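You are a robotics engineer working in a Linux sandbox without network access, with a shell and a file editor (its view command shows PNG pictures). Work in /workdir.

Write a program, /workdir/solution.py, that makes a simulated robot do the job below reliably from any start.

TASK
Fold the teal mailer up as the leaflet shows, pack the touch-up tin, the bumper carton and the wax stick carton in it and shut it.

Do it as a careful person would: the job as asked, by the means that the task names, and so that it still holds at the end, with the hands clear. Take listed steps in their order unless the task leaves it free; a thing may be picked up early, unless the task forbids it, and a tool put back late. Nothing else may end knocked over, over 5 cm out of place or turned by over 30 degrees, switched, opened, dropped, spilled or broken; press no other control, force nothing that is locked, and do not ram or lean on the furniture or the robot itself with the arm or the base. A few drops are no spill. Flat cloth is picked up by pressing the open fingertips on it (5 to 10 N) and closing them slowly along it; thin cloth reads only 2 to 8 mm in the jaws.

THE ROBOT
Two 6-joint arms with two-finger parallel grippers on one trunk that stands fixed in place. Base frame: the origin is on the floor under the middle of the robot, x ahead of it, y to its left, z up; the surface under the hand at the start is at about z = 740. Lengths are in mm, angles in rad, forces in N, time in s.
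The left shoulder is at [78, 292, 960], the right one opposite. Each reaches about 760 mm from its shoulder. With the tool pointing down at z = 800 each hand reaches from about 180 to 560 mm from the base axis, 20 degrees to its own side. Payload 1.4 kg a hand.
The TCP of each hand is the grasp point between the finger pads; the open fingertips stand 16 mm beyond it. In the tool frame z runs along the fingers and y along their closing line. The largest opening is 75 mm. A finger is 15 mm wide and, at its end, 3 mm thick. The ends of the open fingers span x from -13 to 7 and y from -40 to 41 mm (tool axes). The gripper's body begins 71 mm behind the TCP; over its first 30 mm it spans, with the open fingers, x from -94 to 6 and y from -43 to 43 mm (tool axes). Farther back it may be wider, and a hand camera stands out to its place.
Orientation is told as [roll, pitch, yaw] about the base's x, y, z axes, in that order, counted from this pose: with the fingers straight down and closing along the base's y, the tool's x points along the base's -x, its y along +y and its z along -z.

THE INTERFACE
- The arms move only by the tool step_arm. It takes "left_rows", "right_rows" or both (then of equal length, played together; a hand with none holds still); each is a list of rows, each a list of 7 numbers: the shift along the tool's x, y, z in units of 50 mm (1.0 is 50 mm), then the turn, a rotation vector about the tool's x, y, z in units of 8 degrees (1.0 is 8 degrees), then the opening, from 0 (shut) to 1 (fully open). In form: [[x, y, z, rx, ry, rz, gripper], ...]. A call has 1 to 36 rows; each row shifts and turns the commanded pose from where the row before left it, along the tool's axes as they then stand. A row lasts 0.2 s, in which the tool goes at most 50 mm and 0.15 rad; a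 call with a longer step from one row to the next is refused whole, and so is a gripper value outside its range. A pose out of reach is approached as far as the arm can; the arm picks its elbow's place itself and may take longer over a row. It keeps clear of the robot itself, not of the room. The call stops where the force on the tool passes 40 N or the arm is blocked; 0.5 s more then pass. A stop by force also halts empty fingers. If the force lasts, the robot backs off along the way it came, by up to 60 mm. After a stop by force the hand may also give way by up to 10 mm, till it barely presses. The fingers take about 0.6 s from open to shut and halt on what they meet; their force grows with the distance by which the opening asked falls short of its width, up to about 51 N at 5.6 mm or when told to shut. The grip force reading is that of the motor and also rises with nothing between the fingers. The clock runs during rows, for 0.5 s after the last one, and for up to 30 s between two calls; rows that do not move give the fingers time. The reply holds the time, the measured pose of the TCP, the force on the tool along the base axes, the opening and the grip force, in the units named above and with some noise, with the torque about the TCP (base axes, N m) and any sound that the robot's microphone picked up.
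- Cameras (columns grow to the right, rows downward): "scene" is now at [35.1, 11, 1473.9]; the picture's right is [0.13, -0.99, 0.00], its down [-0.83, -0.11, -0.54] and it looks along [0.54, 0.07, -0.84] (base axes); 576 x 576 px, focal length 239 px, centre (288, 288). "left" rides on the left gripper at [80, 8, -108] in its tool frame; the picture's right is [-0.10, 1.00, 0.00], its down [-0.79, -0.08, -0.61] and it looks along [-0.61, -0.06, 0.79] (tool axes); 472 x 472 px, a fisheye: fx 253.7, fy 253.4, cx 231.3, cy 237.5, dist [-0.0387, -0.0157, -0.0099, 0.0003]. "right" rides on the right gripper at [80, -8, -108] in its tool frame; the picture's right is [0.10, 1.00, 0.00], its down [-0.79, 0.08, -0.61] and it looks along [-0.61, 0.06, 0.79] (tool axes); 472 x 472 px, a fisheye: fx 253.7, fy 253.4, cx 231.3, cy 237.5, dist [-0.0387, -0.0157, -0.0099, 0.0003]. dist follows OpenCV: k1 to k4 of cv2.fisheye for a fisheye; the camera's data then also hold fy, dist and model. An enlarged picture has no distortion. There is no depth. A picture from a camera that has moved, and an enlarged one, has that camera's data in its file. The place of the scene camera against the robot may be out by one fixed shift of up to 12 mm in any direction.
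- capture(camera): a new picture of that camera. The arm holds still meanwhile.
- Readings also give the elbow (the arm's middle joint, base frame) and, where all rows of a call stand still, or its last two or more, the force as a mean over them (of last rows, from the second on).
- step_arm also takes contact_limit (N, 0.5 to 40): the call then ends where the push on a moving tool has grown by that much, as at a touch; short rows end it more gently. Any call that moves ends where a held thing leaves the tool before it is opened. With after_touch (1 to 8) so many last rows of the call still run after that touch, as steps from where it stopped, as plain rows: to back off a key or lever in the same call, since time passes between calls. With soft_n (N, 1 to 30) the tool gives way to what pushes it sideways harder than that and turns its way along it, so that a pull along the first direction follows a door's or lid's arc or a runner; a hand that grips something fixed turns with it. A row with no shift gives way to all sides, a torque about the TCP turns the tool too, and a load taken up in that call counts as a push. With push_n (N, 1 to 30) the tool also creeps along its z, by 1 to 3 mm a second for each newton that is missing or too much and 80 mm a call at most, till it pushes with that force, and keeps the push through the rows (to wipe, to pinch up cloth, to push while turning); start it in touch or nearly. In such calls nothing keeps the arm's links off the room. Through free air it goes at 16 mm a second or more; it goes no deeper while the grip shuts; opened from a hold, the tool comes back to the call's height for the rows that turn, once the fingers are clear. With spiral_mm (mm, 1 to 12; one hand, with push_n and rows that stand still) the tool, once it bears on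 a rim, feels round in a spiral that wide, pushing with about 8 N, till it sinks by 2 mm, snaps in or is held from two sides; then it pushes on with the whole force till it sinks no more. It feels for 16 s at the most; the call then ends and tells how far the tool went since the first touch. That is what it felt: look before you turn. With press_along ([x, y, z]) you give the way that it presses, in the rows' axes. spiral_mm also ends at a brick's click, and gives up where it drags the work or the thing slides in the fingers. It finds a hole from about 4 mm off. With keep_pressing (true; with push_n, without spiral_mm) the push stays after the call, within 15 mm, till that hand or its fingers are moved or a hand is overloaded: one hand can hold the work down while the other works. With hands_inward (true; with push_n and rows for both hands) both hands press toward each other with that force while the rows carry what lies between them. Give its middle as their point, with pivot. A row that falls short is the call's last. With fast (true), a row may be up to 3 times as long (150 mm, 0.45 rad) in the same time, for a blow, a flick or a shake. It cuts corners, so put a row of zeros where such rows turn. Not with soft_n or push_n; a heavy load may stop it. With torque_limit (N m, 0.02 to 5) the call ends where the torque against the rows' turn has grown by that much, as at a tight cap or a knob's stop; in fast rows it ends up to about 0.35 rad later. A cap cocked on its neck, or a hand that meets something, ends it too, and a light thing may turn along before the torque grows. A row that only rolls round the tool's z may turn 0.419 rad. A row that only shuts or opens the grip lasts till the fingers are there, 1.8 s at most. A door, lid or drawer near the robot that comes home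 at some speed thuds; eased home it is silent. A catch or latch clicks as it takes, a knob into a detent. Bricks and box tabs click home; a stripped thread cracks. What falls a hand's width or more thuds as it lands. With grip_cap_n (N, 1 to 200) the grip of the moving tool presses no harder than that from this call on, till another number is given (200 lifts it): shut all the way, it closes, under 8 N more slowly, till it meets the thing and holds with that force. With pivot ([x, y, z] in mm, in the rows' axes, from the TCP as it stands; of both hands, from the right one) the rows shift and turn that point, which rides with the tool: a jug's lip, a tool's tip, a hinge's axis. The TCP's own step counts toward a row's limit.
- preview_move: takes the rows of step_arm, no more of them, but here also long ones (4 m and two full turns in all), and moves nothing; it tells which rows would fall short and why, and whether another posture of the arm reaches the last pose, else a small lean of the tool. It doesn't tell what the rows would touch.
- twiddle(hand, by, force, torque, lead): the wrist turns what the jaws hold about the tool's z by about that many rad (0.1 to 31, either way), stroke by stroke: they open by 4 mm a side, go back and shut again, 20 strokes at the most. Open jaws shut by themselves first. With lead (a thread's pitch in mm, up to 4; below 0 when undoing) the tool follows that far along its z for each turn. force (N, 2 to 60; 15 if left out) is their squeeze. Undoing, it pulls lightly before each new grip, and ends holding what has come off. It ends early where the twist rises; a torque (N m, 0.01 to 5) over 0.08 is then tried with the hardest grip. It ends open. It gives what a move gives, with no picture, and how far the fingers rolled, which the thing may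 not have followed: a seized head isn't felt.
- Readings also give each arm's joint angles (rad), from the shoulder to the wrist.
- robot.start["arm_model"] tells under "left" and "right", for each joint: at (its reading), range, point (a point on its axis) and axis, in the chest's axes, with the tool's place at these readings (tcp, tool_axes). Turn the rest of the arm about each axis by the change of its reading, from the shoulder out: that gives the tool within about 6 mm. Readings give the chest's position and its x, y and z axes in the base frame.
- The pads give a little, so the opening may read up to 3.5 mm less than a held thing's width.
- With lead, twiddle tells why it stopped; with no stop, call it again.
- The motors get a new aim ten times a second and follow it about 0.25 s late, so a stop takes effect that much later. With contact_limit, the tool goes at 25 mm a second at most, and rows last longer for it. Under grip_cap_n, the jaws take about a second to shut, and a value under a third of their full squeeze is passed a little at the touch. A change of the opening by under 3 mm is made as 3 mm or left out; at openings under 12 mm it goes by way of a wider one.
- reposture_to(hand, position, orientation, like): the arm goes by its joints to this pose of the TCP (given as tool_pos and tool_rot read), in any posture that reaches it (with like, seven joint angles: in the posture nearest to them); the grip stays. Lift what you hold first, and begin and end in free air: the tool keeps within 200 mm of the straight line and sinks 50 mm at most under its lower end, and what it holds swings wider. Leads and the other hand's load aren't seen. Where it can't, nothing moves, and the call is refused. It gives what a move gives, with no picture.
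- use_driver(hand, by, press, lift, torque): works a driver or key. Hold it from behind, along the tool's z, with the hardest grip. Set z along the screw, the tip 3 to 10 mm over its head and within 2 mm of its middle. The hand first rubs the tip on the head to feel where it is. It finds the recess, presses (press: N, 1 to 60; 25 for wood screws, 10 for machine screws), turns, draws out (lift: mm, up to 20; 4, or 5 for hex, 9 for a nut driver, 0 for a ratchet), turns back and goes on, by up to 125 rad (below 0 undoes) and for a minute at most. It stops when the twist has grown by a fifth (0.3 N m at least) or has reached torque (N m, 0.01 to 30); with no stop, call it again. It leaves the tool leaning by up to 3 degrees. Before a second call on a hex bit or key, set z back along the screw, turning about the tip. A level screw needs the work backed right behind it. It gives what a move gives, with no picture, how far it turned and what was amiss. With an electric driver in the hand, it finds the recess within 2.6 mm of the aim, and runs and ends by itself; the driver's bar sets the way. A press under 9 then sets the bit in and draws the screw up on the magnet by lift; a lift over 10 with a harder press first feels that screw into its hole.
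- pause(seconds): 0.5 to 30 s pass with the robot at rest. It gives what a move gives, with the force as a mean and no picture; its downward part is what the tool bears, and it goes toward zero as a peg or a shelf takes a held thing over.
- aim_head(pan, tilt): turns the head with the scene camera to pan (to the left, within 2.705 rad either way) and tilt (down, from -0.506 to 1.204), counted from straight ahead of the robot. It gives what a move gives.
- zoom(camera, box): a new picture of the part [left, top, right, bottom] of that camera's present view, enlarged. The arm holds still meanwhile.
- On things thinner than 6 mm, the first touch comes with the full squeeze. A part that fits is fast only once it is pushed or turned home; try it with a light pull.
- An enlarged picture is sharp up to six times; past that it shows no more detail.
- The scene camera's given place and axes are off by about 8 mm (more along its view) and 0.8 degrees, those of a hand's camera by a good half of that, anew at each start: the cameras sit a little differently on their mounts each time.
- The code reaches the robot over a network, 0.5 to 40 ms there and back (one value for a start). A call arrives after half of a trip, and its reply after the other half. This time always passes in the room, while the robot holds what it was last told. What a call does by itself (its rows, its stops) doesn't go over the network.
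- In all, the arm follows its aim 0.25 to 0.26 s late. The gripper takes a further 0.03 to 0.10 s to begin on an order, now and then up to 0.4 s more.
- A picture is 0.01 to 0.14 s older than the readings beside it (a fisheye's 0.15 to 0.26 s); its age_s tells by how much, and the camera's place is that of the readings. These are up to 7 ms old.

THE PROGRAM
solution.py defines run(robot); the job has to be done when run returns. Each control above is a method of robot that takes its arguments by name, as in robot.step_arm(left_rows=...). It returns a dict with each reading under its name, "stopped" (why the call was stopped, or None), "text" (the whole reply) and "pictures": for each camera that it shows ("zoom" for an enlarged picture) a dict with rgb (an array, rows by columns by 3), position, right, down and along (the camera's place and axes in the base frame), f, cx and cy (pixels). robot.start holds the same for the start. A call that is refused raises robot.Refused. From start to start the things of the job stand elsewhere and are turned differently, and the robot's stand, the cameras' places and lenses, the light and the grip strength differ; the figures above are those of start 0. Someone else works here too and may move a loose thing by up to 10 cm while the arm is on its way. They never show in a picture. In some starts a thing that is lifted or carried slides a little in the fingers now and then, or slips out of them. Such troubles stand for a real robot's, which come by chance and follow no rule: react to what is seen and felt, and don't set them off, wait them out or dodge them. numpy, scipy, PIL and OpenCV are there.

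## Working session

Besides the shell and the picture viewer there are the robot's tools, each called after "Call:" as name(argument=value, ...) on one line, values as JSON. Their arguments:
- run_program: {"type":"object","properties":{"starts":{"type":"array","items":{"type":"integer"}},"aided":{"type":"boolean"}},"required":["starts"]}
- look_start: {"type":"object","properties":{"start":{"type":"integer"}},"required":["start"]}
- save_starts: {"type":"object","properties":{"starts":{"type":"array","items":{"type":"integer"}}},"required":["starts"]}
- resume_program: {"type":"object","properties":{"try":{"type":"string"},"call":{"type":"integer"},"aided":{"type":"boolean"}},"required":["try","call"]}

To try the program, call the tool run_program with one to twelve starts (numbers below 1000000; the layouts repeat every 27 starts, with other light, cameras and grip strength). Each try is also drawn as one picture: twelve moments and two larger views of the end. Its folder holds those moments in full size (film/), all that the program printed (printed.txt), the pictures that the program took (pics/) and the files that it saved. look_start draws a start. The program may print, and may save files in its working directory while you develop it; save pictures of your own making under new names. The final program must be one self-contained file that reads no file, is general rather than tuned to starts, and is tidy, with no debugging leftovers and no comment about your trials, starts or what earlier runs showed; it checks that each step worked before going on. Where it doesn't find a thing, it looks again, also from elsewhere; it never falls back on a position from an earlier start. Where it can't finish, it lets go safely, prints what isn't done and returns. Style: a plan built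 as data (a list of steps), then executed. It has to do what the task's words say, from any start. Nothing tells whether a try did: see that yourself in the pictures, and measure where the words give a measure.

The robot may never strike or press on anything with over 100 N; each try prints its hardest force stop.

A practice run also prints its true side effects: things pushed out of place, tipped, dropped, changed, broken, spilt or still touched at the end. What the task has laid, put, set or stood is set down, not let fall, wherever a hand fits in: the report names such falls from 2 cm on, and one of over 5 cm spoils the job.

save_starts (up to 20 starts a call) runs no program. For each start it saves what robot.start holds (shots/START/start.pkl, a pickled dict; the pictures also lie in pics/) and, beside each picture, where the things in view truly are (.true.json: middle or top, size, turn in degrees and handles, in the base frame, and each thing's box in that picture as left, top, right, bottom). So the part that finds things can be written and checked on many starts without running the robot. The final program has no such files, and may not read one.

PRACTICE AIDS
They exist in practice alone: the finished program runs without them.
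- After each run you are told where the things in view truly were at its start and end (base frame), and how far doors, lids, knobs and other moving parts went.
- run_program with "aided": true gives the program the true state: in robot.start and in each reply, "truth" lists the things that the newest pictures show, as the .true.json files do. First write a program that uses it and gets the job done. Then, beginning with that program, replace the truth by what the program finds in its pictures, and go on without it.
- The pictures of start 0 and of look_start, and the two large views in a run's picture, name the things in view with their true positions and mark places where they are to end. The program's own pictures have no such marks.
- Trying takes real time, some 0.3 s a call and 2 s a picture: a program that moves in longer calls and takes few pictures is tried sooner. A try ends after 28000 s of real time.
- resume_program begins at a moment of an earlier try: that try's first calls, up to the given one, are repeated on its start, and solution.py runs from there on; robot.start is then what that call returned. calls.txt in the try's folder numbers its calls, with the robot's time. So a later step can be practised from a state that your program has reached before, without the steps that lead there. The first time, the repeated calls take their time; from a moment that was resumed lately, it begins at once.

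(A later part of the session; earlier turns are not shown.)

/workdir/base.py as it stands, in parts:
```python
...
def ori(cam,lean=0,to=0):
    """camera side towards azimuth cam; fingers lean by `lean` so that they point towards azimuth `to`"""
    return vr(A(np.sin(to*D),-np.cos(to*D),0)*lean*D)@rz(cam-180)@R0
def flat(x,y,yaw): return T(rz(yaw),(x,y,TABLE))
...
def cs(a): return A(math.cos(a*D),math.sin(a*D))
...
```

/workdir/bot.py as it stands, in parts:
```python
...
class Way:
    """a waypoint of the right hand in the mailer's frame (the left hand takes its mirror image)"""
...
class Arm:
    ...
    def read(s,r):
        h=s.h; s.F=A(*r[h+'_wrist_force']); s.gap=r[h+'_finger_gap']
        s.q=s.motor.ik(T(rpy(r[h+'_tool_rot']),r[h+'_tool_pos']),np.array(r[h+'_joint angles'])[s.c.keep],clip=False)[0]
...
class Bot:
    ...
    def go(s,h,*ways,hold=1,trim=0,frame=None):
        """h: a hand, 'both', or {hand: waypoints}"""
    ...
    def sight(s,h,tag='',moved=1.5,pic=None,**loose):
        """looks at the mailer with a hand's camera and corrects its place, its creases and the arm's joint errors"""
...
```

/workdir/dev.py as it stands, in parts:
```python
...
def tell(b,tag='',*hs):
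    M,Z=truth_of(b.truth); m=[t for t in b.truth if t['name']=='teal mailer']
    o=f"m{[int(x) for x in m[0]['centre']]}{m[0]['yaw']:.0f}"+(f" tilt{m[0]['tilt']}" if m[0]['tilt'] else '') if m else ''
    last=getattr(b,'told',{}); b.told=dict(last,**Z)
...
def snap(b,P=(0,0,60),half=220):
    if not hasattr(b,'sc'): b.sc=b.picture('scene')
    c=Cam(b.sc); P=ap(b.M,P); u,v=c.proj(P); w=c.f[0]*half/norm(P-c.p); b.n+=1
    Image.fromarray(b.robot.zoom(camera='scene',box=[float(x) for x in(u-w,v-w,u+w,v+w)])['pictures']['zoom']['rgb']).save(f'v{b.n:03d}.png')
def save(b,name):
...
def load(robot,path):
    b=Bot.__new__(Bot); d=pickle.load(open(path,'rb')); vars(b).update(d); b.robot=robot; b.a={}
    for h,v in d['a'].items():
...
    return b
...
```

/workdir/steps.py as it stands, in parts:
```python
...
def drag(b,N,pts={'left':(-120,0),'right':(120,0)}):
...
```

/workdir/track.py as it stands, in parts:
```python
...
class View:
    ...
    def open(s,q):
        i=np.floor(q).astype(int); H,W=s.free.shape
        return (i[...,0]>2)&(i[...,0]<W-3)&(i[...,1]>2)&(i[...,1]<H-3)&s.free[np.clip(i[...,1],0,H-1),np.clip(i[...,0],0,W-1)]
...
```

```bash
cd /workdir && cat card.py track.py mount.py
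```

```text
def _mirror(P): return [(-u,v) for u,v in P[::-1]]
def _both(P): return P+_mirror(P)
# name: (parent, point on the crease, direction from the crease into the panel, outline in the flat blank)
PANELS={'base':(None,(0,0),(0,1),_both([(103.4,-56.4),(103.4,56.5)])),
 'front':('base',(0,-56.4),(0,-1),[(0,-114.5)]+_both([(6,-116),(10,-120),(11,-125.3),(100,-125.3),(100,-56.4)])),
 'back':('base',(0,56.5),(0,1),_both([(100,56.5),(100,125.5)])),
 'lid':('back',(0,125.5),(0,1),_both([(92.4,125.5),(92.4,235)])),
 'tuck':('lid',(0,235),(0,1),_both([(88,235),(88,276),(86,285.5),(81,292.5),(74,296.5),(66,298)]))}
for _s,_n in((1,'right'),(-1,'left')):
    for _k,_p,_u,_o in(('front ear','front',100,[(100,-123.5),(129,-121.5),(153,-107),(153,-64),(149.5,-60.3),(100,-60.3)]),
            ('back ear','back',100,[(100,60.3),(149.5,60.3),(153,64),(153,107),(129,121.5),(100,123.5)]),
            ('outer','base',103.4,[(103.4,-57),(110,-58),(172.2,-58),(172.2,58),(110,58),(103.4,57)]),
            ('top',_n+' outer',172.2,[(172.2,-56),(179.2,-54),(179.2,54),(172.2,56)]),
            ('inner',_n+' top',179.2,[(179.2,-54),(247.5,-51),(247.5,-42),(251,-40),(251,-20),(247.5,-18),(247.5,18),(251,20),(251,40),(247.5,42),(247.5,51),(179.2,54)]),
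            ('wing','lid',92.4,[(92.4,128),(100,128.8),(110,132.6),(120,138.3),(130,146.8),(140,157.5),(152.5,174),(152.5,207.5),(92.4,229)])):
        PANELS[_n+' '+_k]=(_p,(_s*_u,0),(_s,0),_o if _s>0 else _mirror(_o))
MID=1.35
def fold(ang):
    """pose of each panel in the mailer frame: maps flat points (u,v,0 = middle of the card)"""
    X={}
    for n,(p,o,d,_) in PANELS.items():
        if p is None: X[n]=T(p=(0,0,MID)); continue
        R=vr(A(d[1],-d[0],0)*ang.get(n,0)*D); o=A(*o,0); X[n]=X[p]@T(R,o-R@o)
    return X
def short(name):
    return name.replace('teal mailer ','').replace('wall top','top').replace(' wall','').replace('lid wing','wing').replace(' flap','')
NAMES=list(PANELS); HINGES=NAMES[1:]
def _line(n):
    while n!='base': yield n; n=PANELS[n][0]
MOVES=np.array([[h in _line(n) for h in HINGES] for n in NAMES])
def _rim(step=4):
    rows=[]; maps=[]
    for k,(n,(par,o,d,P)) in enumerate(PANELS.items()):
        P=np.array(P,float); m=np.zeros((620,620),np.uint8); cv2.fillPoly(m,[np.round((P+310)*8).astype(np.int32)],1,shift=3); maps.append(m)
        loops=[(P,1)]+[(np.array([(su*95,sv*18),(su*100,sv*18),(su*100,sv*42),(su*95,sv*42)],float),-1) for su in(1,-1) for sv in(1,-1) if n=='base']
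        for Q,sg in loops:
            sg*=np.sign(np.sum(Q[:,0]*np.roll(Q[:,1],-1)-Q[:,1]*np.roll(Q[:,0],-1)))
            for a,b in zip(Q,np.roll(Q,-1,0)):
                L=np.linalg.norm(b-a)
                if L<6: continue
                t=(b-a)/L; c=max(1,int((L-3)/step))
                for s in (np.arange(c)+.5)/c*(L-3)+1.5:
                    p=a+t*s
                    if n.endswith('inner') and abs(p[0])>246 and 16<abs(p[1])<44: continue
                    rows.append([k,*p,0,sg*t[1],-sg*t[0],0])
    rows=np.array(rows); return rows[:,0].astype(int),rows[:,1:4],rows[:,4:],np.array(maps)
RIM_K,RIM_P,RIM_N,RASTER=_rim()
def hits(X,P):
    """for rays from the camera through the points P: the share of the way at which each panel is met (inf: missed)"""
    Y=inv(X); o=Y[:,None,:3,3]; d=np.einsum('kij,nj->kni',Y[:,:3,:3],P); t=-o[...,2]/(d[...,2]+1e-12)
    uv=np.clip(o[...,:2]+t[...,None]*d[...,:2]+310.5,0,619).astype(int)
    return np.where((RASTER[np.arange(len(X))[:,None],uv[...,1],uv[...,0]]>0)&(t>0),t,np.inf)
class View:
    def __init__(s,pic,hulls=(),own=(),pose=None):
        s.cam=Cam(pic); s.pose=T(s.cam.R,s.cam.p) if pose is None else pose; s.rgb=pic['rgb']
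        x=cv2.GaussianBlur(s.rgb.astype(np.float32),(0,0),0.7); s.chroma=x[...,1]-x[...,0]; s.hue=s.chroma/(x[...,1]+x[...,0]+10)
        s.teal=np.clip((s.hue-.05)/.2,0,1); m=np.ones(s.hue.shape,np.uint8)
        if s.cam.k is not None: m[:]=0; cv2.circle(m,tuple(int(c) for c in s.cam.c),int(s.cam.f[0]*1.02),1,-1)
        grey=((s.hue>-.09)&(s.hue<.14)|(x.max(2)<14)).astype(np.uint8); grey=cv2.morphologyEx(grey,cv2.MORPH_OPEN,np.ones((5,5)))
        robot=grey&cv2.dilate(s.cover(hulls),np.ones((25,25)))|s.cover(own)
        s.free=(m>0)&(cv2.dilate(robot,np.ones((7,7)))==0)
    def cover(s,hulls):
        m=np.zeros(s.hue.shape,np.uint8)
        for V in hulls:
            V=ap(inv(s.pose),V); V=np.vstack([V,(V[:,None]+V[None]).reshape(-1,3)/2]); V=V[V[:,2]>15]
            if len(V)>2: cv2.fillConvexPoly(m,cv2.convexHull(np.clip(s.cam.pix(V),-3000,3000).astype(np.int32)),1)
        return m
    def at(s,img,q,fill=0): return map_coordinates(img,[q[...,1]-.5,q[...,0]-.5],order=1,cval=fill)
    def open(s,q):
        i=np.floor(q).astype(int); H,W=s.free.shape
        return (i[...,0]>2)&(i[...,0]<W-3)&(i[...,1]>2)&(i[...,1]<H-3)&s.free[np.clip(i[...,1],0,H-1),np.clip(i[...,0],0,W-1)]
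    def rim(s,G,ang,keep=None):
        """the edge points of the card that should show: index, place in the camera, pixel, outward normal in the picture, whether card lies beyond"""
        X=G@np.array(list(fold(ang).values())); i=np.arange(len(RIM_K)) if keep is None else np.nonzero(keep)[0]; Y=X[RIM_K[i]]
        side=-np.sign(np.sum(Y[:,:3,2]*Y[:,:3,3],1))
        P=np.einsum('nij,nj->ni',Y[:,:3,:3],RIM_P[i])+Y[:,:3,3]+Y[:,:3,2]*side[:,None]*MID; N=np.einsum('nij,nj->ni',Y[:,:3,:3],RIM_N[i])
        q=s.cam.pix(P); t=s.cam.pix(P+np.cross(Y[:,:3,2],N)*.1)-q; n=np.c_[t[:,1],-t[:,0]]; n/=np.linalg.norm(n,axis=1)[:,None]+1e-12
        n*=np.sign(np.sum(n*(s.cam.pix(P+N*.1)-q),1))[:,None]
        dist=np.linalg.norm(P,axis=1); H=hits(X,P); H[RIM_K[i],np.arange(len(i))]=np.inf
        ok=((1-H.min(0))*dist<2)&(P[:,2]>.3*dist)
        facing=-np.sum(N*P,1)/dist; step=N+P/dist[:,None]*facing[:,None]; step/=np.linalg.norm(step,axis=1)[:,None]+1e-9
        behind=hits(X,P+step*(dist*3.5/s.cam.f[0])[:,None]).min(0)<np.inf
        ok&=~behind|(CUT[i]&(facing*2*MID*s.cam.f[0]/dist>1.2))
        return i[ok],P[ok],q[ok],n[ok],behind[ok],X
    def contrast(s,q,n,w=2.5):
        a=s.at(s.chroma,q-n*w); b=s.at(s.chroma,q+n*w)
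        return np.clip((a-b)/(np.abs(a)+6),0,1)*s.at(s.teal,q-n*w)
    def score(s,G,ang,keep=None,slack=(0,)):
        i,P,q,n,_,_=s.rim(G,ang,keep); o=s.open(q)
        return np.max([s.contrast(q+n*d,n) for d in slack],0)[o].sum(),o.sum()
    def match(s,q,n,w):
        d=np.arange(-w-2.5,w+2.51,.5); S=q[:,None]+d[None,:,None]*n[:,None]; g=s.at(s.chroma,S); t=s.at(s.teal,S); j=np.arange(5,len(d)-5)
        drop=np.clip((g[:,j-4]-g[:,j+4])/(np.abs(g[:,j-4])+6),0,1)*t[:,j-5]*s.open(S[:,j]); slope=g[:,j-1]-g[:,j+1]
        peak=(slope>=g[:,j-2]-g[:,j])&(slope>=g[:,j]-g[:,j+2])&(slope>1)
        c=drop*peak*(drop>.3)*(1-.5*np.abs(d[j])/w); k=j[c.argmax(1)]; r=np.arange(len(q))
        shift=(g[r,k]-(g[r,k-4]+g[r,k+4])/2)/np.maximum(g[r,k-1]-g[r,k+1],1e-3)
        return d[k]+np.clip(shift,-1,1),c.max(1)>0
def _cut():
    c=np.ones(len(RIM_K),bool); out=np.round(RIM_P[:,:2]+RIM_N[:,:2]*1.6+310).astype(int); slot=(RIM_K==0)&(np.abs(RIM_P[:,0])<101)&(np.abs(RIM_P[:,1])<45)
    return slot|~RASTER[:,out[:,1],out[:,0]].any(0)
CUT=_cut()
def refine(v,G,ang,loose,S,widths=(20,12,8,5,3,3)):
    """G: the mailer in the camera, S: its covariance; loose: how many degrees each crease may differ from ang"""
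    a0=np.array([ang.get(h,0) for h in HINGES],float); a=a0.copy(); m=len(a); x=np.zeros(m+6)
    prior=block_diag(np.diag([1/(loose.get(h,.01)*D)**2 for h in HINGES]),inv(S))
    for w in widths:
        i,P,q,n,behind,X=v.rim(G,dict(zip(HINGES,a))); seen=np.bincount(RIM_K[i[v.open(q)]],minlength=len(NAMES))
        r,ok=v.match(q,n,w); i,P,q,n,r=i[ok],P[ok],q[ok],n[ok],r[ok]
        g=np.stack([np.sum((v.cam.pix(P+e*.1)-q)*n,1)/.1 for e in np.eye(3)],1); J=np.zeros((len(i),len(x))); J[:,m:]=np.c_[g,np.cross(P,g)]
        for j,h in enumerate(HINGES):
            _,o,e,_=PANELS[h]; J[:,j]=MOVES[RIM_K[i],j]*(np.cross(P-ap(X[j+1],(*o,0)),g)@(X[j+1][:3,:3]@A(e[1],-e[0],0)))
        dx=np.zeros(len(x))
        for it in range(5):
            wt=1/(1+((r-J@dx)/max(w/4,.8)/(2 if it==0 else 1))**2)**(1 if w>4 else 2)/max(w/2,1.5)**2
            H=J.T@(J*wt[:,None])+prior; dx=np.linalg.solve(H,J.T@(wt*r)-prior@x)
        x+=dx; a=a0+x[:m]/D; G=T(vr(dx[m+3:]),dx[m:m+3])@G
    good=np.abs(r-J@dx)<1.3; C=inv(H)
    return dict(G=G,x=x[m:],C=C[m:,m:],ang=dict(zip(HINGES,a)),sure=dict(zip(HINGES,np.sqrt(np.diag(C))/D)),seen=dict(zip(NAMES,seen)),
        good=dict(zip(NAMES,np.bincount(RIM_K[i[good]],minlength=len(NAMES)))),share=good.sum()/max(seen.sum(),1),count=good.sum())
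def scan(v,G,ang,h,angles):
    keep=MOVES[RIM_K,HINGES.index(h)]; S=np.array([v.score(G,dict(ang,**{h:a}),keep,(-2,0,2)) for a in angles])
    return S[:,0]-.35*S[:,1]
TIP_OUTLINES={-1:[(-19,27),(-2.2,1.3),(0,0),(2.4,1.5),(6.7,17),(7.2,40)],1:[(0,40),(-2.9,8),(-2.3,1.5),(0,0),(2.3,1.3),(22,28.5)]}
TIP_APEX=(5.3,39,14.6)
def nominal_mount(h):
    s=-SIDE[h]; return T(Rot.from_matrix(np.array([[-.097*s,.995,0],[-.787,-.077*s,-.612],[-.609,-.06*s,.791]]).T).as_matrix(),(80,8*s,-108))
def find_mount(h,pic,E):
    """the hand camera's place in the tool frame, from where the open fingertips show"""
    c=Cam(pic); g=np.log(cv2.GaussianBlur(pic['rgb'][...,1].astype(np.float32),(0,0),.6)+10); s=1 if h=='left' else -1; tips=[]; seen=[]; worst=9
    for m in(-1,1):
        O=np.array(TIP_OUTLINES[m*s],float)*(s,1); P=[];N=[]
        for a,b in zip(O,O[1:]):
            L=np.linalg.norm(b-a); k=int(min(L/2+3,10)); P+=list(a+(b-a)*((np.arange(k)+.5)/k)[:,None]); N+=[A(b[1]-a[1],a[0]-b[0])/L*s]*k
        P=np.array(P); N=np.array(N); tip=A(*TIP_APEX)*(1,m,1); q=c.pix(ap(inv(E),tip))
        for span,step in((20,1),(1,.1)):
            d=np.arange(-span,span+.01,step); Q=q+np.stack(np.meshgrid(d,d),-1).reshape(-1,2); S=Q[:,None]+P-.5
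            e=np.clip(map_coordinates(g,(S+N).T[::-1],order=1)-map_coordinates(g,(S-N).T[::-1],order=1),-.2,.9).mean(0); q=Q[e.argmax()]
        tips.append(tip); seen.append(q); worst=min(worst,e.max())
    f=least_squares(lambda t:(c.pix(ap(inv(T(p=t)@E),tips))-seen).ravel(),np.zeros(3))
    return T(p=f.x)@E,worst,np.abs(f.fun).max()
```

```bash
cd /workdir && cat bot.py steps.py dev.py mk.sh last.sh
```

```text
class Trouble(Exception): pass
TIP=A(2,0,16)
class Way:
    """a waypoint of the right hand in the mailer's frame (the left hand takes its mirror image)"""
    def __init__(s,p,R,g=None,f=None,tip=TIP,ang=None,step=25):
        s.p,s.R,s.g,s.f,s.tip,s.ang,s.step=A(*p),R,g,f,A(*tip),ang,step
    def of(s,h):
        m=A(SIDE[h],1,1); t=A(1,SIDE[h],1); R=m[:,None]*s.R*t
        return T(R,s.p*m-R@(s.tip*t)),s.tip*t,(A(*s.f)*m if s.f is not None else np.zeros(3))
class Arm:
    K=A(80,80,80,12,10,10)
    def lag(s):
        """how far each joint trails its command, going down and going up"""
        W,J,P=s.c.fk(s.qd); weight=np.zeros(6)
        for p,kg,n in((ap(W,(-35,0,-110)),1,6),(P[3],.6,3),(P[2],.9,2)): weight[:n]+=kg*9.81e-3*np.sum(np.cross(p-P,A(0,0,-1))*J[3:].T,1)[:n]
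        rub=A(8.2,6.7,9.4,13.6,14.7,14.3)+A(0,2.6,2.3,7.7,15.8,0)*np.abs(weight); sag=A(0,.6,.3,3.5,11.4,0)*weight
        return (-rub-sag)/1000,(rub-sag)/1000
    def __init__(s,h,r):
        s.h=h; s.motor=Chain(r['arm_model'][h]); s.c=Chain(r['arm_model'][h]); s.read(r); s.mount=nominal_mount(h)
        s.cmd=s.now.copy(); s.sent=s.now.copy(); s.qd=s.q.copy(); s.off=np.zeros(6); s.g=s.gap/75; s.load=np.zeros(3); s.tip=TIP; s.short=0
    now=property(lambda s:s.c.fk(s.q)[0])
    want=property(lambda s:s.c.fk(s.qd)[0])
    def read(s,r):
        h=s.h; s.F=A(*r[h+'_wrist_force']); s.gap=r[h+'_finger_gap']
        s.q=s.motor.ik(T(rpy(r[h+'_tool_rot']),r[h+'_tool_pos']),np.array(r[h+'_joint angles'])[s.c.keep],clip=False)[0]
    def row(s,g):
        qc=s.qd+s.off
        if s.load.any():
            M,J,_=s.c.fk(s.qd); qc=qc+(J[:3].T@s.load+J[3:].T@np.cross(M[:3,:3]@s.tip,s.load))/1000/s.K
        d=inv(s.cmd)@s.motor.fk(np.clip(qc,s.c.lim[:,0]+.01,s.c.lim[:,1]-.01))[0]
        k=min(1,49/(norm(d[:3,3])+1e-9),0.148/(norm(rv(d[:3,:3]))+1e-9))
        t=d[:3,3]*k; w=rv(d[:3,:3])*k; s.cmd=s.cmd@T(vr(w),t); s.g=g
        return [*map(float,t/50),*map(float,w/(8*D)),float(np.clip(g,0,1))]
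    def follow(s,M,g):
        q,e=s.c.ik(M,s.qd,s.tip); d=q-s.qd; s.qd=q; s.short=max(s.short,e)
        lo,hi=s.lag(); s.off=np.where(d>0,np.minimum(s.off+d*8,hi),np.maximum(s.off+d*8,lo))
        return s.row(g)
    def trim(s):
        e=s.qd-s.q; lag=s.off+e; lo,hi=s.lag()
        s.off=np.clip(np.where(e>.0012,np.maximum(lag,hi),np.where(e<-.0012,np.minimum(lag,lo),s.off)),lo*2,hi*2)
        return s.row(s.g)
    def still(s): return [0]*6+[s.g]
    def parts(s): return armparts(s.h,s.c,s.q,s.gap)
class Bot:
    def __init__(s,robot):
        s.robot=robot; s.r=robot.start; s.truth=s.r.get('truth',[]); s.a={h:Arm(h,s.r) for h in HANDS}; s.n=0; s.ang={h:0. for h in HINGES}; s.M=np.eye(4)
        s.x=np.zeros(21); s.P=np.diag(np.r_[1,1,.01,np.tile(np.r_[A(.7,1,1,3,3,4)*D,6,4,3],2)]**2)
    def place(s,M,mm=15,deg=3):
        s.M=M; s.P[:3]=0; s.P[:,:3]=0; s.unsure(mm,deg)
    def unsure(s,mm,deg): s.P[:3,:3]+=np.diag(A(mm,mm,deg*D)**2)
    def where(s,h): a=s.a[h]; return ap(inv(s.M)@a.now,a.tip)*A(SIDE[h],1,1)
    def miss(s,h): a=s.a[h]; return s.M[:3,:3].T@(ap(a.now,a.tip)-ap(a.want,a.tip))*A(SIDE[h],1,1)
    def take(s,r):
        s.n+=1; s.r=r; s.truth=r.get('truth',s.truth)
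        for a in s.a.values(): a.read(r)
        trace(s)
    def play(s,rows):
        for i in range(0,len(next(iter(rows.values()))),36):
            part={h:rows[h][i:i+36] for h in rows}
            r=s.robot.step_arm(**{h+'_rows':part[h] for h in rows}); s.take(r)
            short={h:re.search(r'row (\d+):.*?short by ([\d.]+) mm and ([\d.]+) rad',r.get(h+' hand out of reach, approached as far as the arm can','')) for h in rows}
            last=min([int(m[1]) for m in short.values() if m]+[99])
            for h in rows:
                a=s.a[h]
                for k,x in enumerate(part[h][:last]):
                    t=A(*x[:3])*50; w=A(*x[3:6])*8*D; f=1
                    if short[h] and k==last-1:
                        f=1-(float(short[h][2])/norm(t) if norm(t)>100*norm(w) else float(short[h][3])/(norm(w)+1e-9))
                    a.sent=a.sent@T(vr(w*max(f,0)),t*max(f,0))
                if r['stopped']: a.sent=a.motor.fk(a.q)[0]
            if last<99 or r['stopped']:
                for h in rows:
                    a=s.a[h]; a.cmd=a.sent.copy(); a.qd=a.q.copy(); a.off=a.motor.ik(a.cmd,a.q,clip=False)[0]-a.q; a.load=np.zeros(3)
                return False
        return True
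    def go(s,h,*ways,hold=1,trim=0,frame=None):
        """h: a hand, 'both', or {hand: waypoints}"""
        ways=h if isinstance(h,dict) else {k:ways for k in(HANDS if h=='both' else (h,))}
        rows={k:[] for k in ways}; F=s.M if frame is None else frame
        for i in range(max(map(len,ways.values()))):
            legs={}; n=1
            for k,w in ways.items():
                w=w[min(i,len(w)-1)]; a=s.a[k]; N,tip,f=w.of(k); N=F@N; d=inv(a.want)@N
                n=max(n,math.ceil(norm(ap(d,tip)-tip)/w.step-.01),math.ceil(norm(rv(d[:3,:3]))/D/6-.01)); a.tip=tip
                legs[k]=(a.want@T(p=tip),N@T(p=tip),a.g,a.g if w.g is None else w.g,a.load,F[:3,:3]@f,dict(s.ang),w.ang or {})
            for j in range(1,n+1):
                t=j/n
                for k,(M,N,g0,g1,f0,f1,a0,a1) in legs.items():
                    a=s.a[k]; a.load=f0+(f1-f0)*t; rows[k].append(a.follow(mix(M,N,t)@T(p=-a.tip),g0+(g1-g0)*t))
                    for c,x in a1.items():
                        c=c if c in a0 else k+' '+c; s.ang[c]=a0[c]+(x-a0[c])*t
                planned(s)
        for k in ways: rows[k]+=[s.a[k].row(s.a[k].g) for _ in range(hold)]
        for k in ways:
            if s.a[k].short>2: log('UNREACH',k,round(s.a[k].short),s.a[k].qd/D)
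            s.a[k].short=0
        if not s.play(rows): return False
        for i in range(trim):
            bad=[k for k in ways if norm(s.miss(k))>1]
            if not bad: break
            s.play({k:[s.a[k].trim(),s.a[k].still()] for k in bad})
        return True
    def wait(s,t): s.take(s.robot.pause(seconds=t))
    def picture(s,h):
        r=s.robot.capture(camera=h); s.n+=1; s.truth=r.get('truth',s.truth); return r['pictures'][h]
    def view(s,h,pic=None):
        a=s.a[h]; own=a.parts()
        return View(pic or s.picture(h),s.a[OTHER[h]].parts().values(),[v for k,v in own.items() if k[0]=='f' and k!='fore' or k in('rail','motor')],a.now@a.mount)
    def calibrate(s,h,pic):
        E,sharp,miss=find_mount(h,pic,nominal_mount(h))
        if sharp>.25 and miss<1.5: s.a[h].mount=E
        log('mount',h,E[:3,3],round(sharp,2),round(miss,1))
    def sight(s,h,tag='',moved=1.5,pic=None,**loose):
        """looks at the mailer with a hand's camera and corrects its place, its creases and the arm's joint errors"""
        a=s.a[h]; v=s.view(h,pic); L={c:(.5 if abs(x)<1 else 3) for c,x in s.ang.items()}
        for k,x in loose.items(): k=k.replace('_',' '); L[k if k in L else h+' '+k]=x
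        s.unsure(moved,moved/3); W,J,_=a.c.fk(a.q); Rt=v.pose[:3,:3].T; own=slice(3,12) if h=='left' else slice(12,21)
        def twist(p): return np.block([[Rt,-Rt@skew(v.pose[:3,3]-p)],[0*Rt,Rt]])
        H=np.zeros((6,21)); H[:,:3]=twist(s.M[:3,3])[:,[0,1,5]]; H[:,own]=-twist(W[:3,3])@np.c_[J,np.eye(6,3)]
        play=twist(ap(W,TIP))*A(1.3,1.3,1.3,.4*D,.4*D,.4*D); S=H@s.P@H.T+play@play.T
        r=refine(v,inv(v.pose)@s.M,s.ang,L,S); old=s.where(h); r['ok']=r['count']>40 and r['share']>.45
        if r['ok']:
            K=s.P@H.T@inv(S); dx=K@r['x']; s.P=s.P-K@(S-r['C'])@K.T; s.x+=dx; s.M=flat(*(s.M[:2,3]+dx[:2]),yaw_of(s.M)+dx[2]/D)
            for b,x in zip(s.a.values(),dx[3:].reshape(2,9)): b.c.bias=b.c.bias+x[:6]; b.c.shift=b.c.shift+x[6:]
            a.c.shift=s.x[own][6:]; a.c.shift=a.c.shift+ap(s.M@inv(a.mount@r['G']),a.tip)-ap(a.now,a.tip)
            for c in HINGES:
                if L[c]>1 and r['sure'][c]<.7*L[c]: s.ang[c]=r['ang'][c]
        sighted(s,h,v,r,old,tag)
        if not r['ok']: raise Trouble('lost sight of the mailer')
        return r
PARK=Way((260,300,170),ori(270,10,150))
def park(b,h='both'): b.go(h,PARK,frame=DESK)
def drag(b,N,pts={'left':(-120,0),'right':(120,0)}):
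    R=ori(300)
    def W(h,X,z,f=None,**k): p=ap(inv(DESK)@X,(*pts[h],0)); return Way((p[0]*SIDE[h],p[1],z),R,0,f,**k)
    b.go({h:[W(h,b.M,70),W(h,b.M,35)] for h in HANDS},frame=DESK)
    for h in HANDS: b.sight(h,'drag')
    b.go({h:[W(h,b.M,8,step=10),W(h,b.M,2,(0,0,-6),step=3)] for h in HANDS},frame=DESK)
    for i in range(3):
        M=b.M; pts={h:ap(inv(M)@b.a[h].now,TIP)[:2] for h in HANDS}; w={}
        if max(norm(ap(N,(*p,0))-ap(M,(*p,0))) for p in pts.values())<5: break
        for h in HANDS:
            d=(ap(N,(*pts[h],0))-ap(M,(*pts[h],0)))@DESK[:3,:3]*A(SIDE[h],1,1)
            w[h]=[W(h,mix(M,N,t),2,d/max(norm(d),5)*2.5+A(0,0,-6),step=8) for t in np.linspace(0,1,5)[1:]]+[W(h,N,2,(0,0,-6))]
        b.go(w,frame=DESK); b.M=N; far=max(norm(ap(N,(*p,0))-ap(M,(*p,0))) for p in pts.values())
        b.sight('left','dragged',moved=3+far/8); b.sight('right','dragged'); tell(b,'dragged',*HANDS)
    pts={h:ap(inv(b.M)@b.a[h].now,TIP)[:2] for h in HANDS}
    b.go({h:[W(h,b.M,3),W(h,b.M,12),W(h,b.M,70)] for h in HANDS},frame=DESK)
def edge_grip(lean_in,lean_on): return rx(lean_on)@ori(270,lean_in,180)
def pry(b,hinge,end,v,top,lean_on,creases):
    """both hands take opposite edges of the flat card between the inner faces of their outer fingers and bend them up"""
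    R=edge_grip(14,lean_on); tip=(3,-37.5,16); r=end-hinge
    def W(u,z,f=None,**k): return Way((u,v,z),R,1,f,tip,**k)
    b.go('both',W(end+8,90),W(end+6,16),hold=2)
    for h in HANDS: b.sight(h,'pry')
    b.go('both',W(end+5,6,step=7),W(end+5,-1,(0,0,-2.5),step=3),W(end+5,-1,(0,0,-5)),W(end+5,-1,(0,0,-5)),*[W(end+5-5*t,-1,(-12*t,0,-5)) for t in np.linspace(0,1,7)[1:]]); tell(b,'in',*HANDS)
    def on(a): c,s=cs(a); return W(hinge+r*c,r*s,(-8*c*c,0,0),step=3,ang={n:a/len(creases) for n in creases})
    b.go('both',W(end,-1,(-10,0,-3)),W(end,-1,(-8,0,-1)),*[on(a) for a in np.linspace(5,top,8)],hold=8); tell(b,'up',*HANDS)
    c,s=cs(top); b.go('both',W(hinge+r*c+6,r*s,step=3),W(end+15,r*s+15,ang={n:top*.4/len(creases) for n in creases}))
    for h in HANDS: b.sight(h,'pried',moved=4,**{k+'_'+n:8 for n in creases for k in HANDS})
    tell(b,'pried'); b.go('both',W(end+30,100))
def anchor(b,h,p,R,gap,force=22,over=90):
    up=-R[:,2]; b.go(h,Way(A(*p,0)+up*over,R,gap/75),Way(A(*p,0)+up*25,R),hold=2); b.sight(h,'anchor')
    b.go(h,Way(A(*p,3)+up*6,R,step=8),Way((*p,2),R,f=(0,0,-force/3),step=3),Way((*p,2),R,f=(0,0,-force*2/3)),Way((*p,2),R,f=(0,0,-force))); b.hold=(h,p,R); tell(b,'held',h)
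def let_go(b,over=90):
    h,p,R=b.hold; up=-R[:,2]; b.go(h,Way((*p,2),R,f=(0,0,-8)),Way((*p,3),R),Way(A(*p,0)+up*over,R))
def back_way(a,off=0,u=None,**k):
    r=np.interp(a,(0,40,120,150),(128,120,120,105)); c,s=cs(a); yaw=np.interp(a,(0,15,50,90,150),(-22,-18,-5,5,0))
    u=np.interp(a,(0,8,50),(128,120,80)) if u is None else u; off=off+5
    return Way((u,56.5+r*c+off*s,max(5,r*s-off*c)),rz(yaw)@ori(270,56,180),0,**k)
def raise_back(b,top,secs):
    h='right'; now=b.ang['back']
    if now<10:
        R=back_way(0).R; b.go(h,Way((200,160,80),R,0),Way((170,175,16),R),hold=2,trim=1); b.sight(h,'wing',wing=8)
        b.go(h,Way((162,178,5),R,step=6),back_way(0,step=6)); tell(b,'under',h)
    else:
        b.go(h,back_way(now,15,200),back_way(now,15,170),hold=2); b.sight(h,'lid',back=8); now=b.ang['back']; b.go(h,back_way(now,15))
    for lo,hi in((now,45),(45,90),(90,125),(125,top)):
        if now<hi<=top and lo<hi: b.go(h,*[back_way(a,ang={'back':a}) for a in np.linspace(max(lo,now),hi,10)[1:]]); b.sight(h,'push',back=12,lid=8,wing=8); tell(b,round(hi),h); snap(b)
    b.wait(secs); tell(b,'waited',h); rest=top*.55
    b.go(h,*[back_way(a,ang={'back':max(a,rest)}) for a in np.linspace(top,rest-12,8)[1:]],back_way(rest-12,0,180),hold=2); b.sight(h,'rest',back=10,lid=6); tell(b,'rest')
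_log=open('log.txt','w'); _trace=[]
def log(*a): _log.write(' '.join(str(x) for x in a)+'\n'); _log.flush()
def planned(b): pass
def abbr(k): return ''.join(w[0] for w in k.split()) if ' ' in k else k
def truth_of(truth):
    P={t['name']:t for t in truth}; m=P.get('teal mailer')
    return m and flat(*m['centre'][:2],m['yaw']),{short(k):t['now'] for k,t in P.items() if 'now' in t}
def trace(b):
    r=b.r; odd=[k[:30]+':'+str(v)[:150] for k,v in r.items() if not(k.startswith(('left_','right_','chest','head','left joints','right joints','stop')) or k in('text','clock','pictures','truth'))]
    if r['stopped'] or odd: log('!!',b.n,r['stopped'] or '',*odd)
    M,Z=truth_of(b.truth); b.tang=dict(getattr(b,'tang',{}),**Z)
    if M is not None: b.tM=M
    _trace.append(dict(n=b.n,M=getattr(b,'tM',None),ang=dict(b.tang),q={h:(a.q,a.gap,a.c.bias,a.c.shift) for h,a in b.a.items()})); pickle.dump(_trace,open('trace.pkl','wb'))
def tell(b,tag='',*hs):
    M,Z=truth_of(b.truth); m=[t for t in b.truth if t['name']=='teal mailer']
    o=f"m{[int(x) for x in m[0]['centre']]}{m[0]['yaw']:.0f}"+(f" tilt{m[0]['tilt']}" if m[0]['tilt'] else '') if m else ''
    last=getattr(b,'told',{}); b.told=dict(last,**Z)
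    log(f'[{b.n}]',tag,o,*[f"{abbr(k)}={x:.0f}" for k,x in sorted(Z.items()) if abs(x-last.get(k,0))>=1],*[f"| {h[0]} {b.where(h)} e{b.miss(h)} g{b.a[h].gap:.0f}" for h in hs])
def overlay(v,G,ang,k=1):
    im=(255*(v.rgb/255)**.75).astype(np.uint8); im[~v.free]=im[~v.free]*.8; im=cv2.resize(im,None,fx=k,fy=k); i,P,q,n,b,X=v.rim(G,ang); d,ok=v.match(q,n,3)
    for p,g,o in zip(q,ok&(abs(d)<1.3),v.open(q)):
        if o: cv2.circle(im,tuple((p*k).astype(int)),1,(255,255,0) if g else (255,0,0),-1)
    return im
def sighted(b,h,v,r,old,tag):
    a=b.a[h]; im=overlay(v,r['G'],r['ang']); cv2.putText(im,f'{b.n} {h[0]} {tag}',(3,16),0,.55,(255,255,255),1); Image.fromarray(im).save(f'v{b.n:03d}.png')
    Z=truth_of(b.truth)[1]
    pickle.dump(dict(pic=v.cam.pic,pose=v.pose,free=v.free,M=b.M,G=r['G'],ang=r['ang'],tang=dict(getattr(b,'tang',{}),**Z),h=h),open(f'v{b.n:03d}.pkl','wb'))
    log(f'[{b.n}] see',h[0],tag,r['count'],round(r['share'],2),b.where(h)-old,*[f"{abbr(k)}:{b.ang[k]:.0f}/{x:.0f}" for k,x in Z.items() if abs(b.ang[k]-x)>2])
def snap(b,P=(0,0,60),half=220):
    if not hasattr(b,'sc'): b.sc=b.picture('scene')
    c=Cam(b.sc); P=ap(b.M,P); u,v=c.proj(P); w=c.f[0]*half/norm(P-c.p); b.n+=1
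    Image.fromarray(b.robot.zoom(camera='scene',box=[float(x) for x in(u-w,v-w,u+w,v+w)])['pictures']['zoom']['rgb']).save(f'v{b.n:03d}.png')
def save(b,name):
    d=dict(vars(b),robot=None,a={h:dict(vars(a),c=vars(a.c),motor=vars(a.motor)) for h,a in b.a.items()}); pickle.dump(d,open(name+'.ck','wb')); log('SAVED',name,b.n)
def load(robot,path):
    b=Bot.__new__(Bot); d=pickle.load(open(path,'rb')); vars(b).update(d); b.robot=robot; b.a={}
    for h,v in d['a'].items():
        a=Arm.__new__(Arm); vars(a).update(v); a.c=Chain.__new__(Chain); vars(a.c).update(v['c']); a.motor=Chain.__new__(Chain); vars(a.motor).update(v['motor']); b.a[h]=a
    return b
def run(robot):
    try: main(robot)
    except Trouble as e: log('TROUBLE',e)
def begin(robot):
    b=Bot(robot); M=truth_of(b.truth)[0]; b.place(M)
    for h in HANDS: b.calibrate(h,robot.start['pictures'][h])
    for h in HANDS: b.sight(h,'start',pic=robot.start['pictures'][h])
    return b
def tipview(b,h,half=35,P=None):
    a=b.a[h]; c=Cam(b.r.get('pictures',{}).get(h) or b.picture(h)); X=ap(inv(a.mount),a.tip) if P is None else ap(inv(a.now@a.mount)@b.M,P); u,v=c.pix(X); w=c.f[0]*half/norm(X); b.n+=1
    r=b.robot.zoom(camera=h,box=[float(x) for x in(u-w,v-w,u+w,v+w)]); b.truth=r.get('truth',b.truth); im=(255*(r['pictures']['zoom']['rgb']/255)**.7).astype(np.uint8)
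    cv2.putText(im,f'{b.n} {h[0]}',(3,24),0,.8,(255,255,255),2); Image.fromarray(im).save(f'v{b.n:03d}.png')
#!/bin/bash
cd /workdir; cat base.py card.py track.py mount.py bot.py steps.py dev.py "$@" > solution.py
#!/bin/bash
# usage: last.sh [cols size glob]
d=$(ls -d /workdir/runs/* | tail -1); cd $d; echo $d
[ -z "$NOP" ] && cat log.txt
f=$(ls ${3:-v*.png} 2>/dev/null); [ -n "$f" ] && python3 /workdir/mont.py /tmp/a.png ${1:-4} ${2:-400} $f
```

```bash
cd /workdir && cat geo.py d1.py e13.py e14.py e15.py; ls runs | tail -12; cat mont.py
```

```text
import os,sys
_cwd=os.getcwd(); os.chdir('/tmp')
for _f in 'base card track mount bot steps dev'.split(): exec(compile(open(f'/workdir/{_f}.py').read(),_f,'exec'))
os.chdir(_cwd); log=print
from scipy.spatial import ConvexHull
START=pickle.load(open('/workdir/shots/0/start.pkl','rb'))
def _grid():
    G={}
    for n,(p,o,d,P) in PANELS.items():
        P=np.array(P,np.float32); g=np.array([(u,v) for u in np.arange(P[:,0].min(),P[:,0].max(),5) for v in np.arange(P[:,1].min(),P[:,1].max(),5) if cv2.pointPolygonTest(P,(float(u),float(v)),False)>0]).reshape(-1,2)
        e=np.vstack([np.linspace(a,b,int(np.linalg.norm(a-b)/2)+2) for a,b in zip(P,np.roll(P,1,0))]); g=np.vstack([g,e]); G[n]=np.c_[g,np.zeros(len(g))]
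    return G
GRID=_grid()
def clearance(parts,M,ang,lim=8):
    X=fold(ang); o={}
    for k,V in parts.items():
        E=ConvexHull(V).equations; lo=V.min(0)-lim-2; hi=V.max(0)+lim+2
        if V[:,2].min()-740<lim and k[0]+k[-1]!='f0': o[k,'table']=V[:,2].min()-740
        for n,G in GRID.items():
            P=ap(M@X[n],G); P=P[((P>lo)&(P<hi)).all(1)]
            if len(P):
                d=(P@E[:,:3].T+E[:,3]).max(1).min()-MID
                if d<lim: o[k,n]=d
    return o
_bx=np.load('/workdir/balls.npy')
def balls(h,M,gap,P):
    C=[];R=[]; s=1 if h=='left' else -1
    for i,t in enumerate(_bx[:36].reshape(9,4)):
        if t[3]<0: continue
        for m in((1,-1) if i>=4 else (s,)): C.append(ap(M,(t[0],m*(t[1]+(gap/2 if i>=7 else 0)),t[2]))); R.append(t[3])
    for t in(0,.2,.4,.6): C.append(P[3]*(1-t)+P[2]*t); R.append(_bx[36] if t==0 else _bx[37])
    return np.array(C+[P[4],(P[4]+P[3])/2]),np.array(R+[_bx[38],_bx[39]])
def selfgap(B):
    o={}
    for h,(C,R) in B.items():
        dx=C[:,0]-168; dz=C[:,2]-860; o['body '+h[0]]=(np.where((dx>0)&(dz>0),np.hypot(dx,dz),np.maximum(dx,dz))-R).min()
    if len(B)==2:
        (C,R),(E,S)=B.values(); o['arms']=(np.linalg.norm(C[:,None]-E,axis=2)-R[:,None]-S).min()
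    return o
def faces(M,ang,hands):
    F=[]
    if M is not None:
        for n,X in fold(ang).items(): F.append((ap(M@X,np.c_[PANELS[n][3],np.zeros(len(PANELS[n][3]))]),(40,190,170),True))
    for h,parts in hands.items():
        for k,V in parts.items():
            for t in ConvexHull(V).simplices: F.append((V[t],(220,130,90) if h=='right' else (120,140,230),False))
    return F
def draw(F,c,az,el,half=220,S=400,text=''):
    w=-A(np.cos(az*D)*np.cos(el*D),np.sin(az*D)*np.cos(el*D),np.sin(el*D)); r=A(-np.sin(az*D),np.cos(az*D),0); R=np.array([r,np.cross(w,r),w])
    img=np.full((S,S,3),245,np.uint8); Z=np.full((S,S),1e9); yy,xx=np.mgrid[:S,:S]
    for V,col,edge in F:
        Q=(V-c)@R.T*S/2/half+A(S/2,S/2,0); n=np.cross(Q-Q.mean(0),np.roll(Q,1,0)-Q.mean(0)).sum(0); n/=np.linalg.norm(n)+1e-9
        m=np.zeros((S,S),np.uint8); pts=np.round(Q[:,:2]).astype(np.int32); cv2.fillPoly(m,[pts],1)
        if edge: cv2.polylines(m,[pts],True,2)
        i=np.nonzero(m); z=np.clip(Q[0,2]-((xx[i]-Q[0,0])*n[0]+(yy[i]-Q[0,1])*n[1])/(n[2]+1e-9),Q[:,2].min(),Q[:,2].max())-(m[i]==2)
        k=z<Z[i]; i=(i[0][k],i[1][k]); Z[i]=z[k]; img[i]=np.where((m[i]==2)[:,None],20,A(*col)*(.45+.55*abs(n@A(.35,.45,.82))))
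    cv2.putText(img,text,(3,14),0,.45,(0,0,0)); return img
def sheet(imgs,cols,path='/tmp/a.png'):
    imgs=list(imgs); imgs+=[np.zeros_like(imgs[0])]*(-len(imgs)%cols)
    Image.fromarray(np.vstack([np.hstack(imgs[i:i+cols]) for i in range(0,len(imgs),cols)])).save(path)

class Fake:
    """follows every command exactly"""
    start=START
    def step_arm(s,**k): return s.pause()
    def pause(s,**k): return {'stopped':None}
FRAMES=[]
def dry(fn,M=flat(375,0,-90),ang={},pre=None,every=2,lim=4,ok=()):
    global planned,tell,snap,save
    b=Bot(Fake()); b.place(M); b.ang.update(ang); worst={}; cnt=[0]
    def take(r):
        b.n+=1
        for a in b.a.values(): a.q=a.qd; a.gap=a.g*75
    def check(b):
        cnt[0]+=1
        if cnt[0]%every: return
        B={}
        for h,a in b.a.items():
            W,J,P=a.c.fk(a.qd); B[h]=balls(h,W,a.g*75,P); parts=armparts(h,a.c,a.qd,a.g*75)
            for (k,n),d in clearance(parts,b.M,b.ang,lim).items():
                if not(k[0]+k[-1]=='f0' and (n in ok or n.split(' ',1)[-1] in ok)): worst[h[0]+':'+k+'/'+abbr(n)]=min(d,worst.get(h[0]+':'+k+'/'+abbr(n),99))
            m=np.minimum(a.qd-a.c.lim[:,0],a.c.lim[:,1]-a.qd)/D
            if m.min()<5: k=f'{h[0]}:J{m.argmin()+1}'; worst[k]=min(m.min(),worst.get(k,99))
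            x=max(V[:,0].max() for V in parts.values())
            if x>600: worst[h[0]+':far']=max(x,worst.get(h[0]+':far',0))
        for k,d in selfgap(B).items():
            if d<20: worst[k]=min(d,worst.get(k,99))
    def shot(tag): FRAMES.append((tag,faces(b.M,b.ang,{h:{k:v for k,v in armparts(h,a.c,a.qd,a.g*75).items() if k!='upper'} for h,a in b.a.items()}),b.M))
    def tell_(b,tag='',*h):
        if worst: print(tag,*[f'{k}={d:.0f}' for k,d in worst.items()])
        worst.clear(); shot(str(tag))
    b.take=take; b.sight=lambda h,tag='',**k:tell_(b,'see '+tag); tell=tell_; snap=save=lambda *a,**k:None; planned=lambda b:None
    if pre: pre(b)
    planned=check; fn(b); tell_(b,'end'); return b
def show(idx=None,az=140,el=25,cols=4,half=230,S=380,c=(0,0,90)):
    fr=FRAMES if idx is None else [FRAMES[i] for i in idx]
    sheet([draw(F,ap(M,c),az,el,half,S,t) for t,F,M in fr],cols)
import geo; from geo import *
def f(b):
    pry(b,92.4,152.5,190,48,22,['wing']); anchor(b,'left',(214,0),ori(270),62); raise_back(b,160,8)
dry(f,M=flat(350,0,-90),pre=park,ok=('wing','inner','top','lid')); print([(i,f[0]) for i,f in enumerate(FRAMES)]); show([0,4,9,10,12,14,16,18])
def main(robot):
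    b=load(robot,'/workdir/runs/025_start0/c1.ck')
    pry(b,92.4,152.5,192,55,22,['wing']); save(b,'c2')
    anchor(b,'left',(216,0),ori(270),62); raise_back(b,160,8); let_go(b); save(b,'c3')
def main(robot):
    b=load(robot,'/workdir/runs/025_start0/c1.ck'); end=247.5; v=0; k=8
    for lin,lon,n,seat in[(6,0,8,0),(6,-12,8,0),(16,0,8,0),(6,10,8,0),(-3,0,8,0),(6,-25,8,0)]*3:
        R=edge_grip(lin,lon); tip=(3,-37.5,16); dn=4; kin=11
        def W(u,z,f=None,**k): return Way((u,v,z),R,1,f,tip,**k)
        def ang(): b.picture('scene'); Z=truth_of(b.truth)[1]; return A(*[sum(Z.get(h+' '+p,0)*w for p,w in(('outer',144),('top',75),('inner',68)))*D for h in HANDS])
        b.go('both',W(end+5,40),W(end-14,16),W(end-14,1,(0,0,-4),step=5),W(end-14,1,(0,0,-4)),W(end-14,16),W(end+5,16),hold=2)
        for h in HANDS: b.sight(h,'pry',moved=6)
        a0=ang()
        b.go('both',W(end+4,6,step=7),W(end+4,-1,(0,0,-dn/2),step=3),W(end+4,-1,(0,0,-dn)),hold=1); z0=[b.where(h)[[0,2]] for h in HANDS]
        b.go('both',*[W(end+4-4*t,-1,(-kin*t,0,-dn)) for t in np.linspace(0,1,n+1)[1:]],hold=1)
        a1=ang(); z1=[b.where(h)[[0,2]] for h in HANDS]
        b.go('both',W(end,-1,(-9,0,-dn/2)),W(end,-1,(-k,0,-1)),W(end,11,(-k,0,0),step=3),hold=0)
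        log('V',lin,lon,a0,*z0,'in',*z1,a1,'up',*[b.where(h)[[0,2]] for h in HANDS],ang())
        b.go('both',W(end+8,14))
def main(robot):
    b=Bot(robot); out=[]; rng=np.random.RandomState(2); b.M=DESK
    for i in range(22):
        for _ in range(300):
            R=ori(270+rng.uniform(-50,50),rng.choice([0,20,40,55]),rng.uniform(70,200)); p=A(rng.uniform(150,260),rng.uniform(290,540),rng.uniform(80,140))
            a=b.a['right']; q,e=a.c.ik(DESK@Way(p,R,1).of('right')[0],a.qd)
            P=np.vstack(list(armparts('right',a.c,q,75).values())[:-1])
            if e<.5 and P[:,2].min()>800 and P[:,1].max()<-60 and (np.minimum(q-a.c.safe[0],a.c.safe[1]-q)>.15).all(): break
        for k in range(3):
            q0={h:b.a[h].qd.copy() for h in HANDS}; d=rng.randn(3); d*=25/norm(d)*(k>0)
            b.go('both',Way(p+d,R,1,step=25 if k==0 else 8),hold=1)
            for h in HANDS: a=b.a[h]; out.append((h,k,q0[h],a.qd.copy(),a.q.copy(),a.motor.ik(a.cmd,a.q,clip=False)[0],a.off.copy(),b.miss(h)))
    pickle.dump((robot.start['arm_model'],out),open('fr.pkl','wb'))
023_start3
024_start0
025_start0
026_start0
027_start0
028_start0
028_start13
029_start0
030_start0
031_start0
032_start0
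033_start0
import sys
from PIL import Image
def mont(files,out,cols=2,size=None):
    ims=[Image.open(f).convert("RGB") if isinstance(f,str) else f for f in files]
    if size: ims=[i.resize((size,int(size*i.height/i.width)),Image.LANCZOS) for i in ims]
    w=max(i.width for i in ims);h=max(i.height for i in ims)
    rows=(len(ims)+cols-1)//cols
    M=Image.new("RGB",(w*cols,h*rows))
    for k,i in enumerate(ims): M.paste(i,((k%cols)*w,(k//cols)*h))
    M.save(out)
if __name__=="__main__":
    mont(sys.argv[4:],sys.argv[1],int(sys.argv[2]),int(sys.argv[3]) or None)
```

View /workdir/start0/pics/000_scene.png

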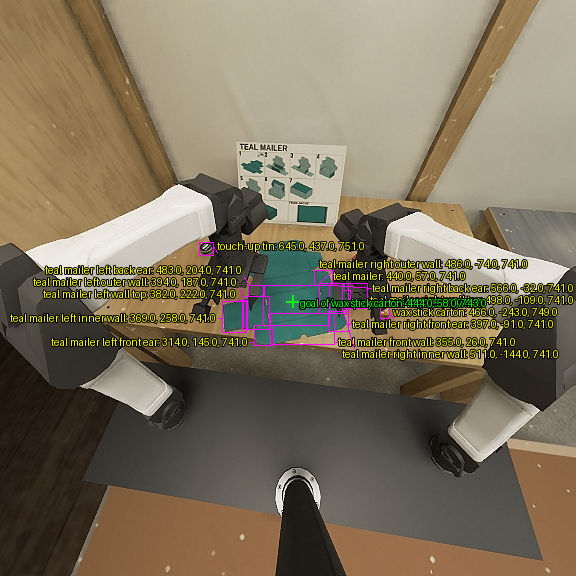

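```bash
cd /workdir && python3 - <<'E'
s=open('steps.py').read()
i=s.index('def edge_grip'); j=s.index('def anchor')
s=s[:i]+'''EDGE=(3,-37.5,16)
def pry(b,hinge,end,v,top,creases,lean=12):
    """both hands take opposite edges of the flat card between the inner faces of their outer fingers and bend them up"""
    R=ori(270,lean,180); r=end-hinge
    def W(u,z,f=None,**k): return Way((u,v,z),R,1,f,EDGE,**k)
    def on(a): c,s=cs(a); return W(hinge+r*c,r*s,(-8*c*c,0,0),step=3,ang={n:a/len(creases) for n in creases})
    b.go('both',W(end+8,90),W(end+6,16),hold=2)
    for h in HANDS: b.sight(h,'pry')
    b.go('both',W(end+4,6,step=7),W(end+4,-1,(0,0,-2),step=3),W(end+4,-1,(0,0,-4))); tell(b,'down',*HANDS)
    b.go('both',*[W(end+4-4*t,-1,(-11*t,0,-4)) for t in np.linspace(0,1,9)[1:]]); tell(b,'in',*HANDS)
    b.go('both',W(end,-1,(-9,0,-2)),W(end,-1,(-8,0,-1)),on(12),hold=0); tell(b,'lift',*HANDS)
    b.go('both',*[on(a) for a in np.linspace(12,top,8)[1:]],hold=8); tell(b,'up',*HANDS)
    c,s=cs(top); b.go('both',W(hinge+r*c+6,r*s,step=3),W(end+15,r*s+15,ang={n:top*.4/len(creases) for n in creases}))
    for h in HANDS: b.sight(h,'pried',moved=4,**{k+'_'+n:8 for n in creases for k in HANDS})
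    tell(b,'pried'); b.go('both',W(end+30,100))
'''+s[j:]
open('steps.py','w').write(s)
E
cat > e16.py <<'E'
def main(robot):
    b=load(robot,'/workdir/runs/025_start0/c1.ck')
    drag(b,flat(328,0,-90)); save(b,'c1')
    pry(b,92.4,152.5,184,55,['wing']); snap(b); save(b,'c2')
E
./mk.sh e16.py
```

```text
(no output)
```

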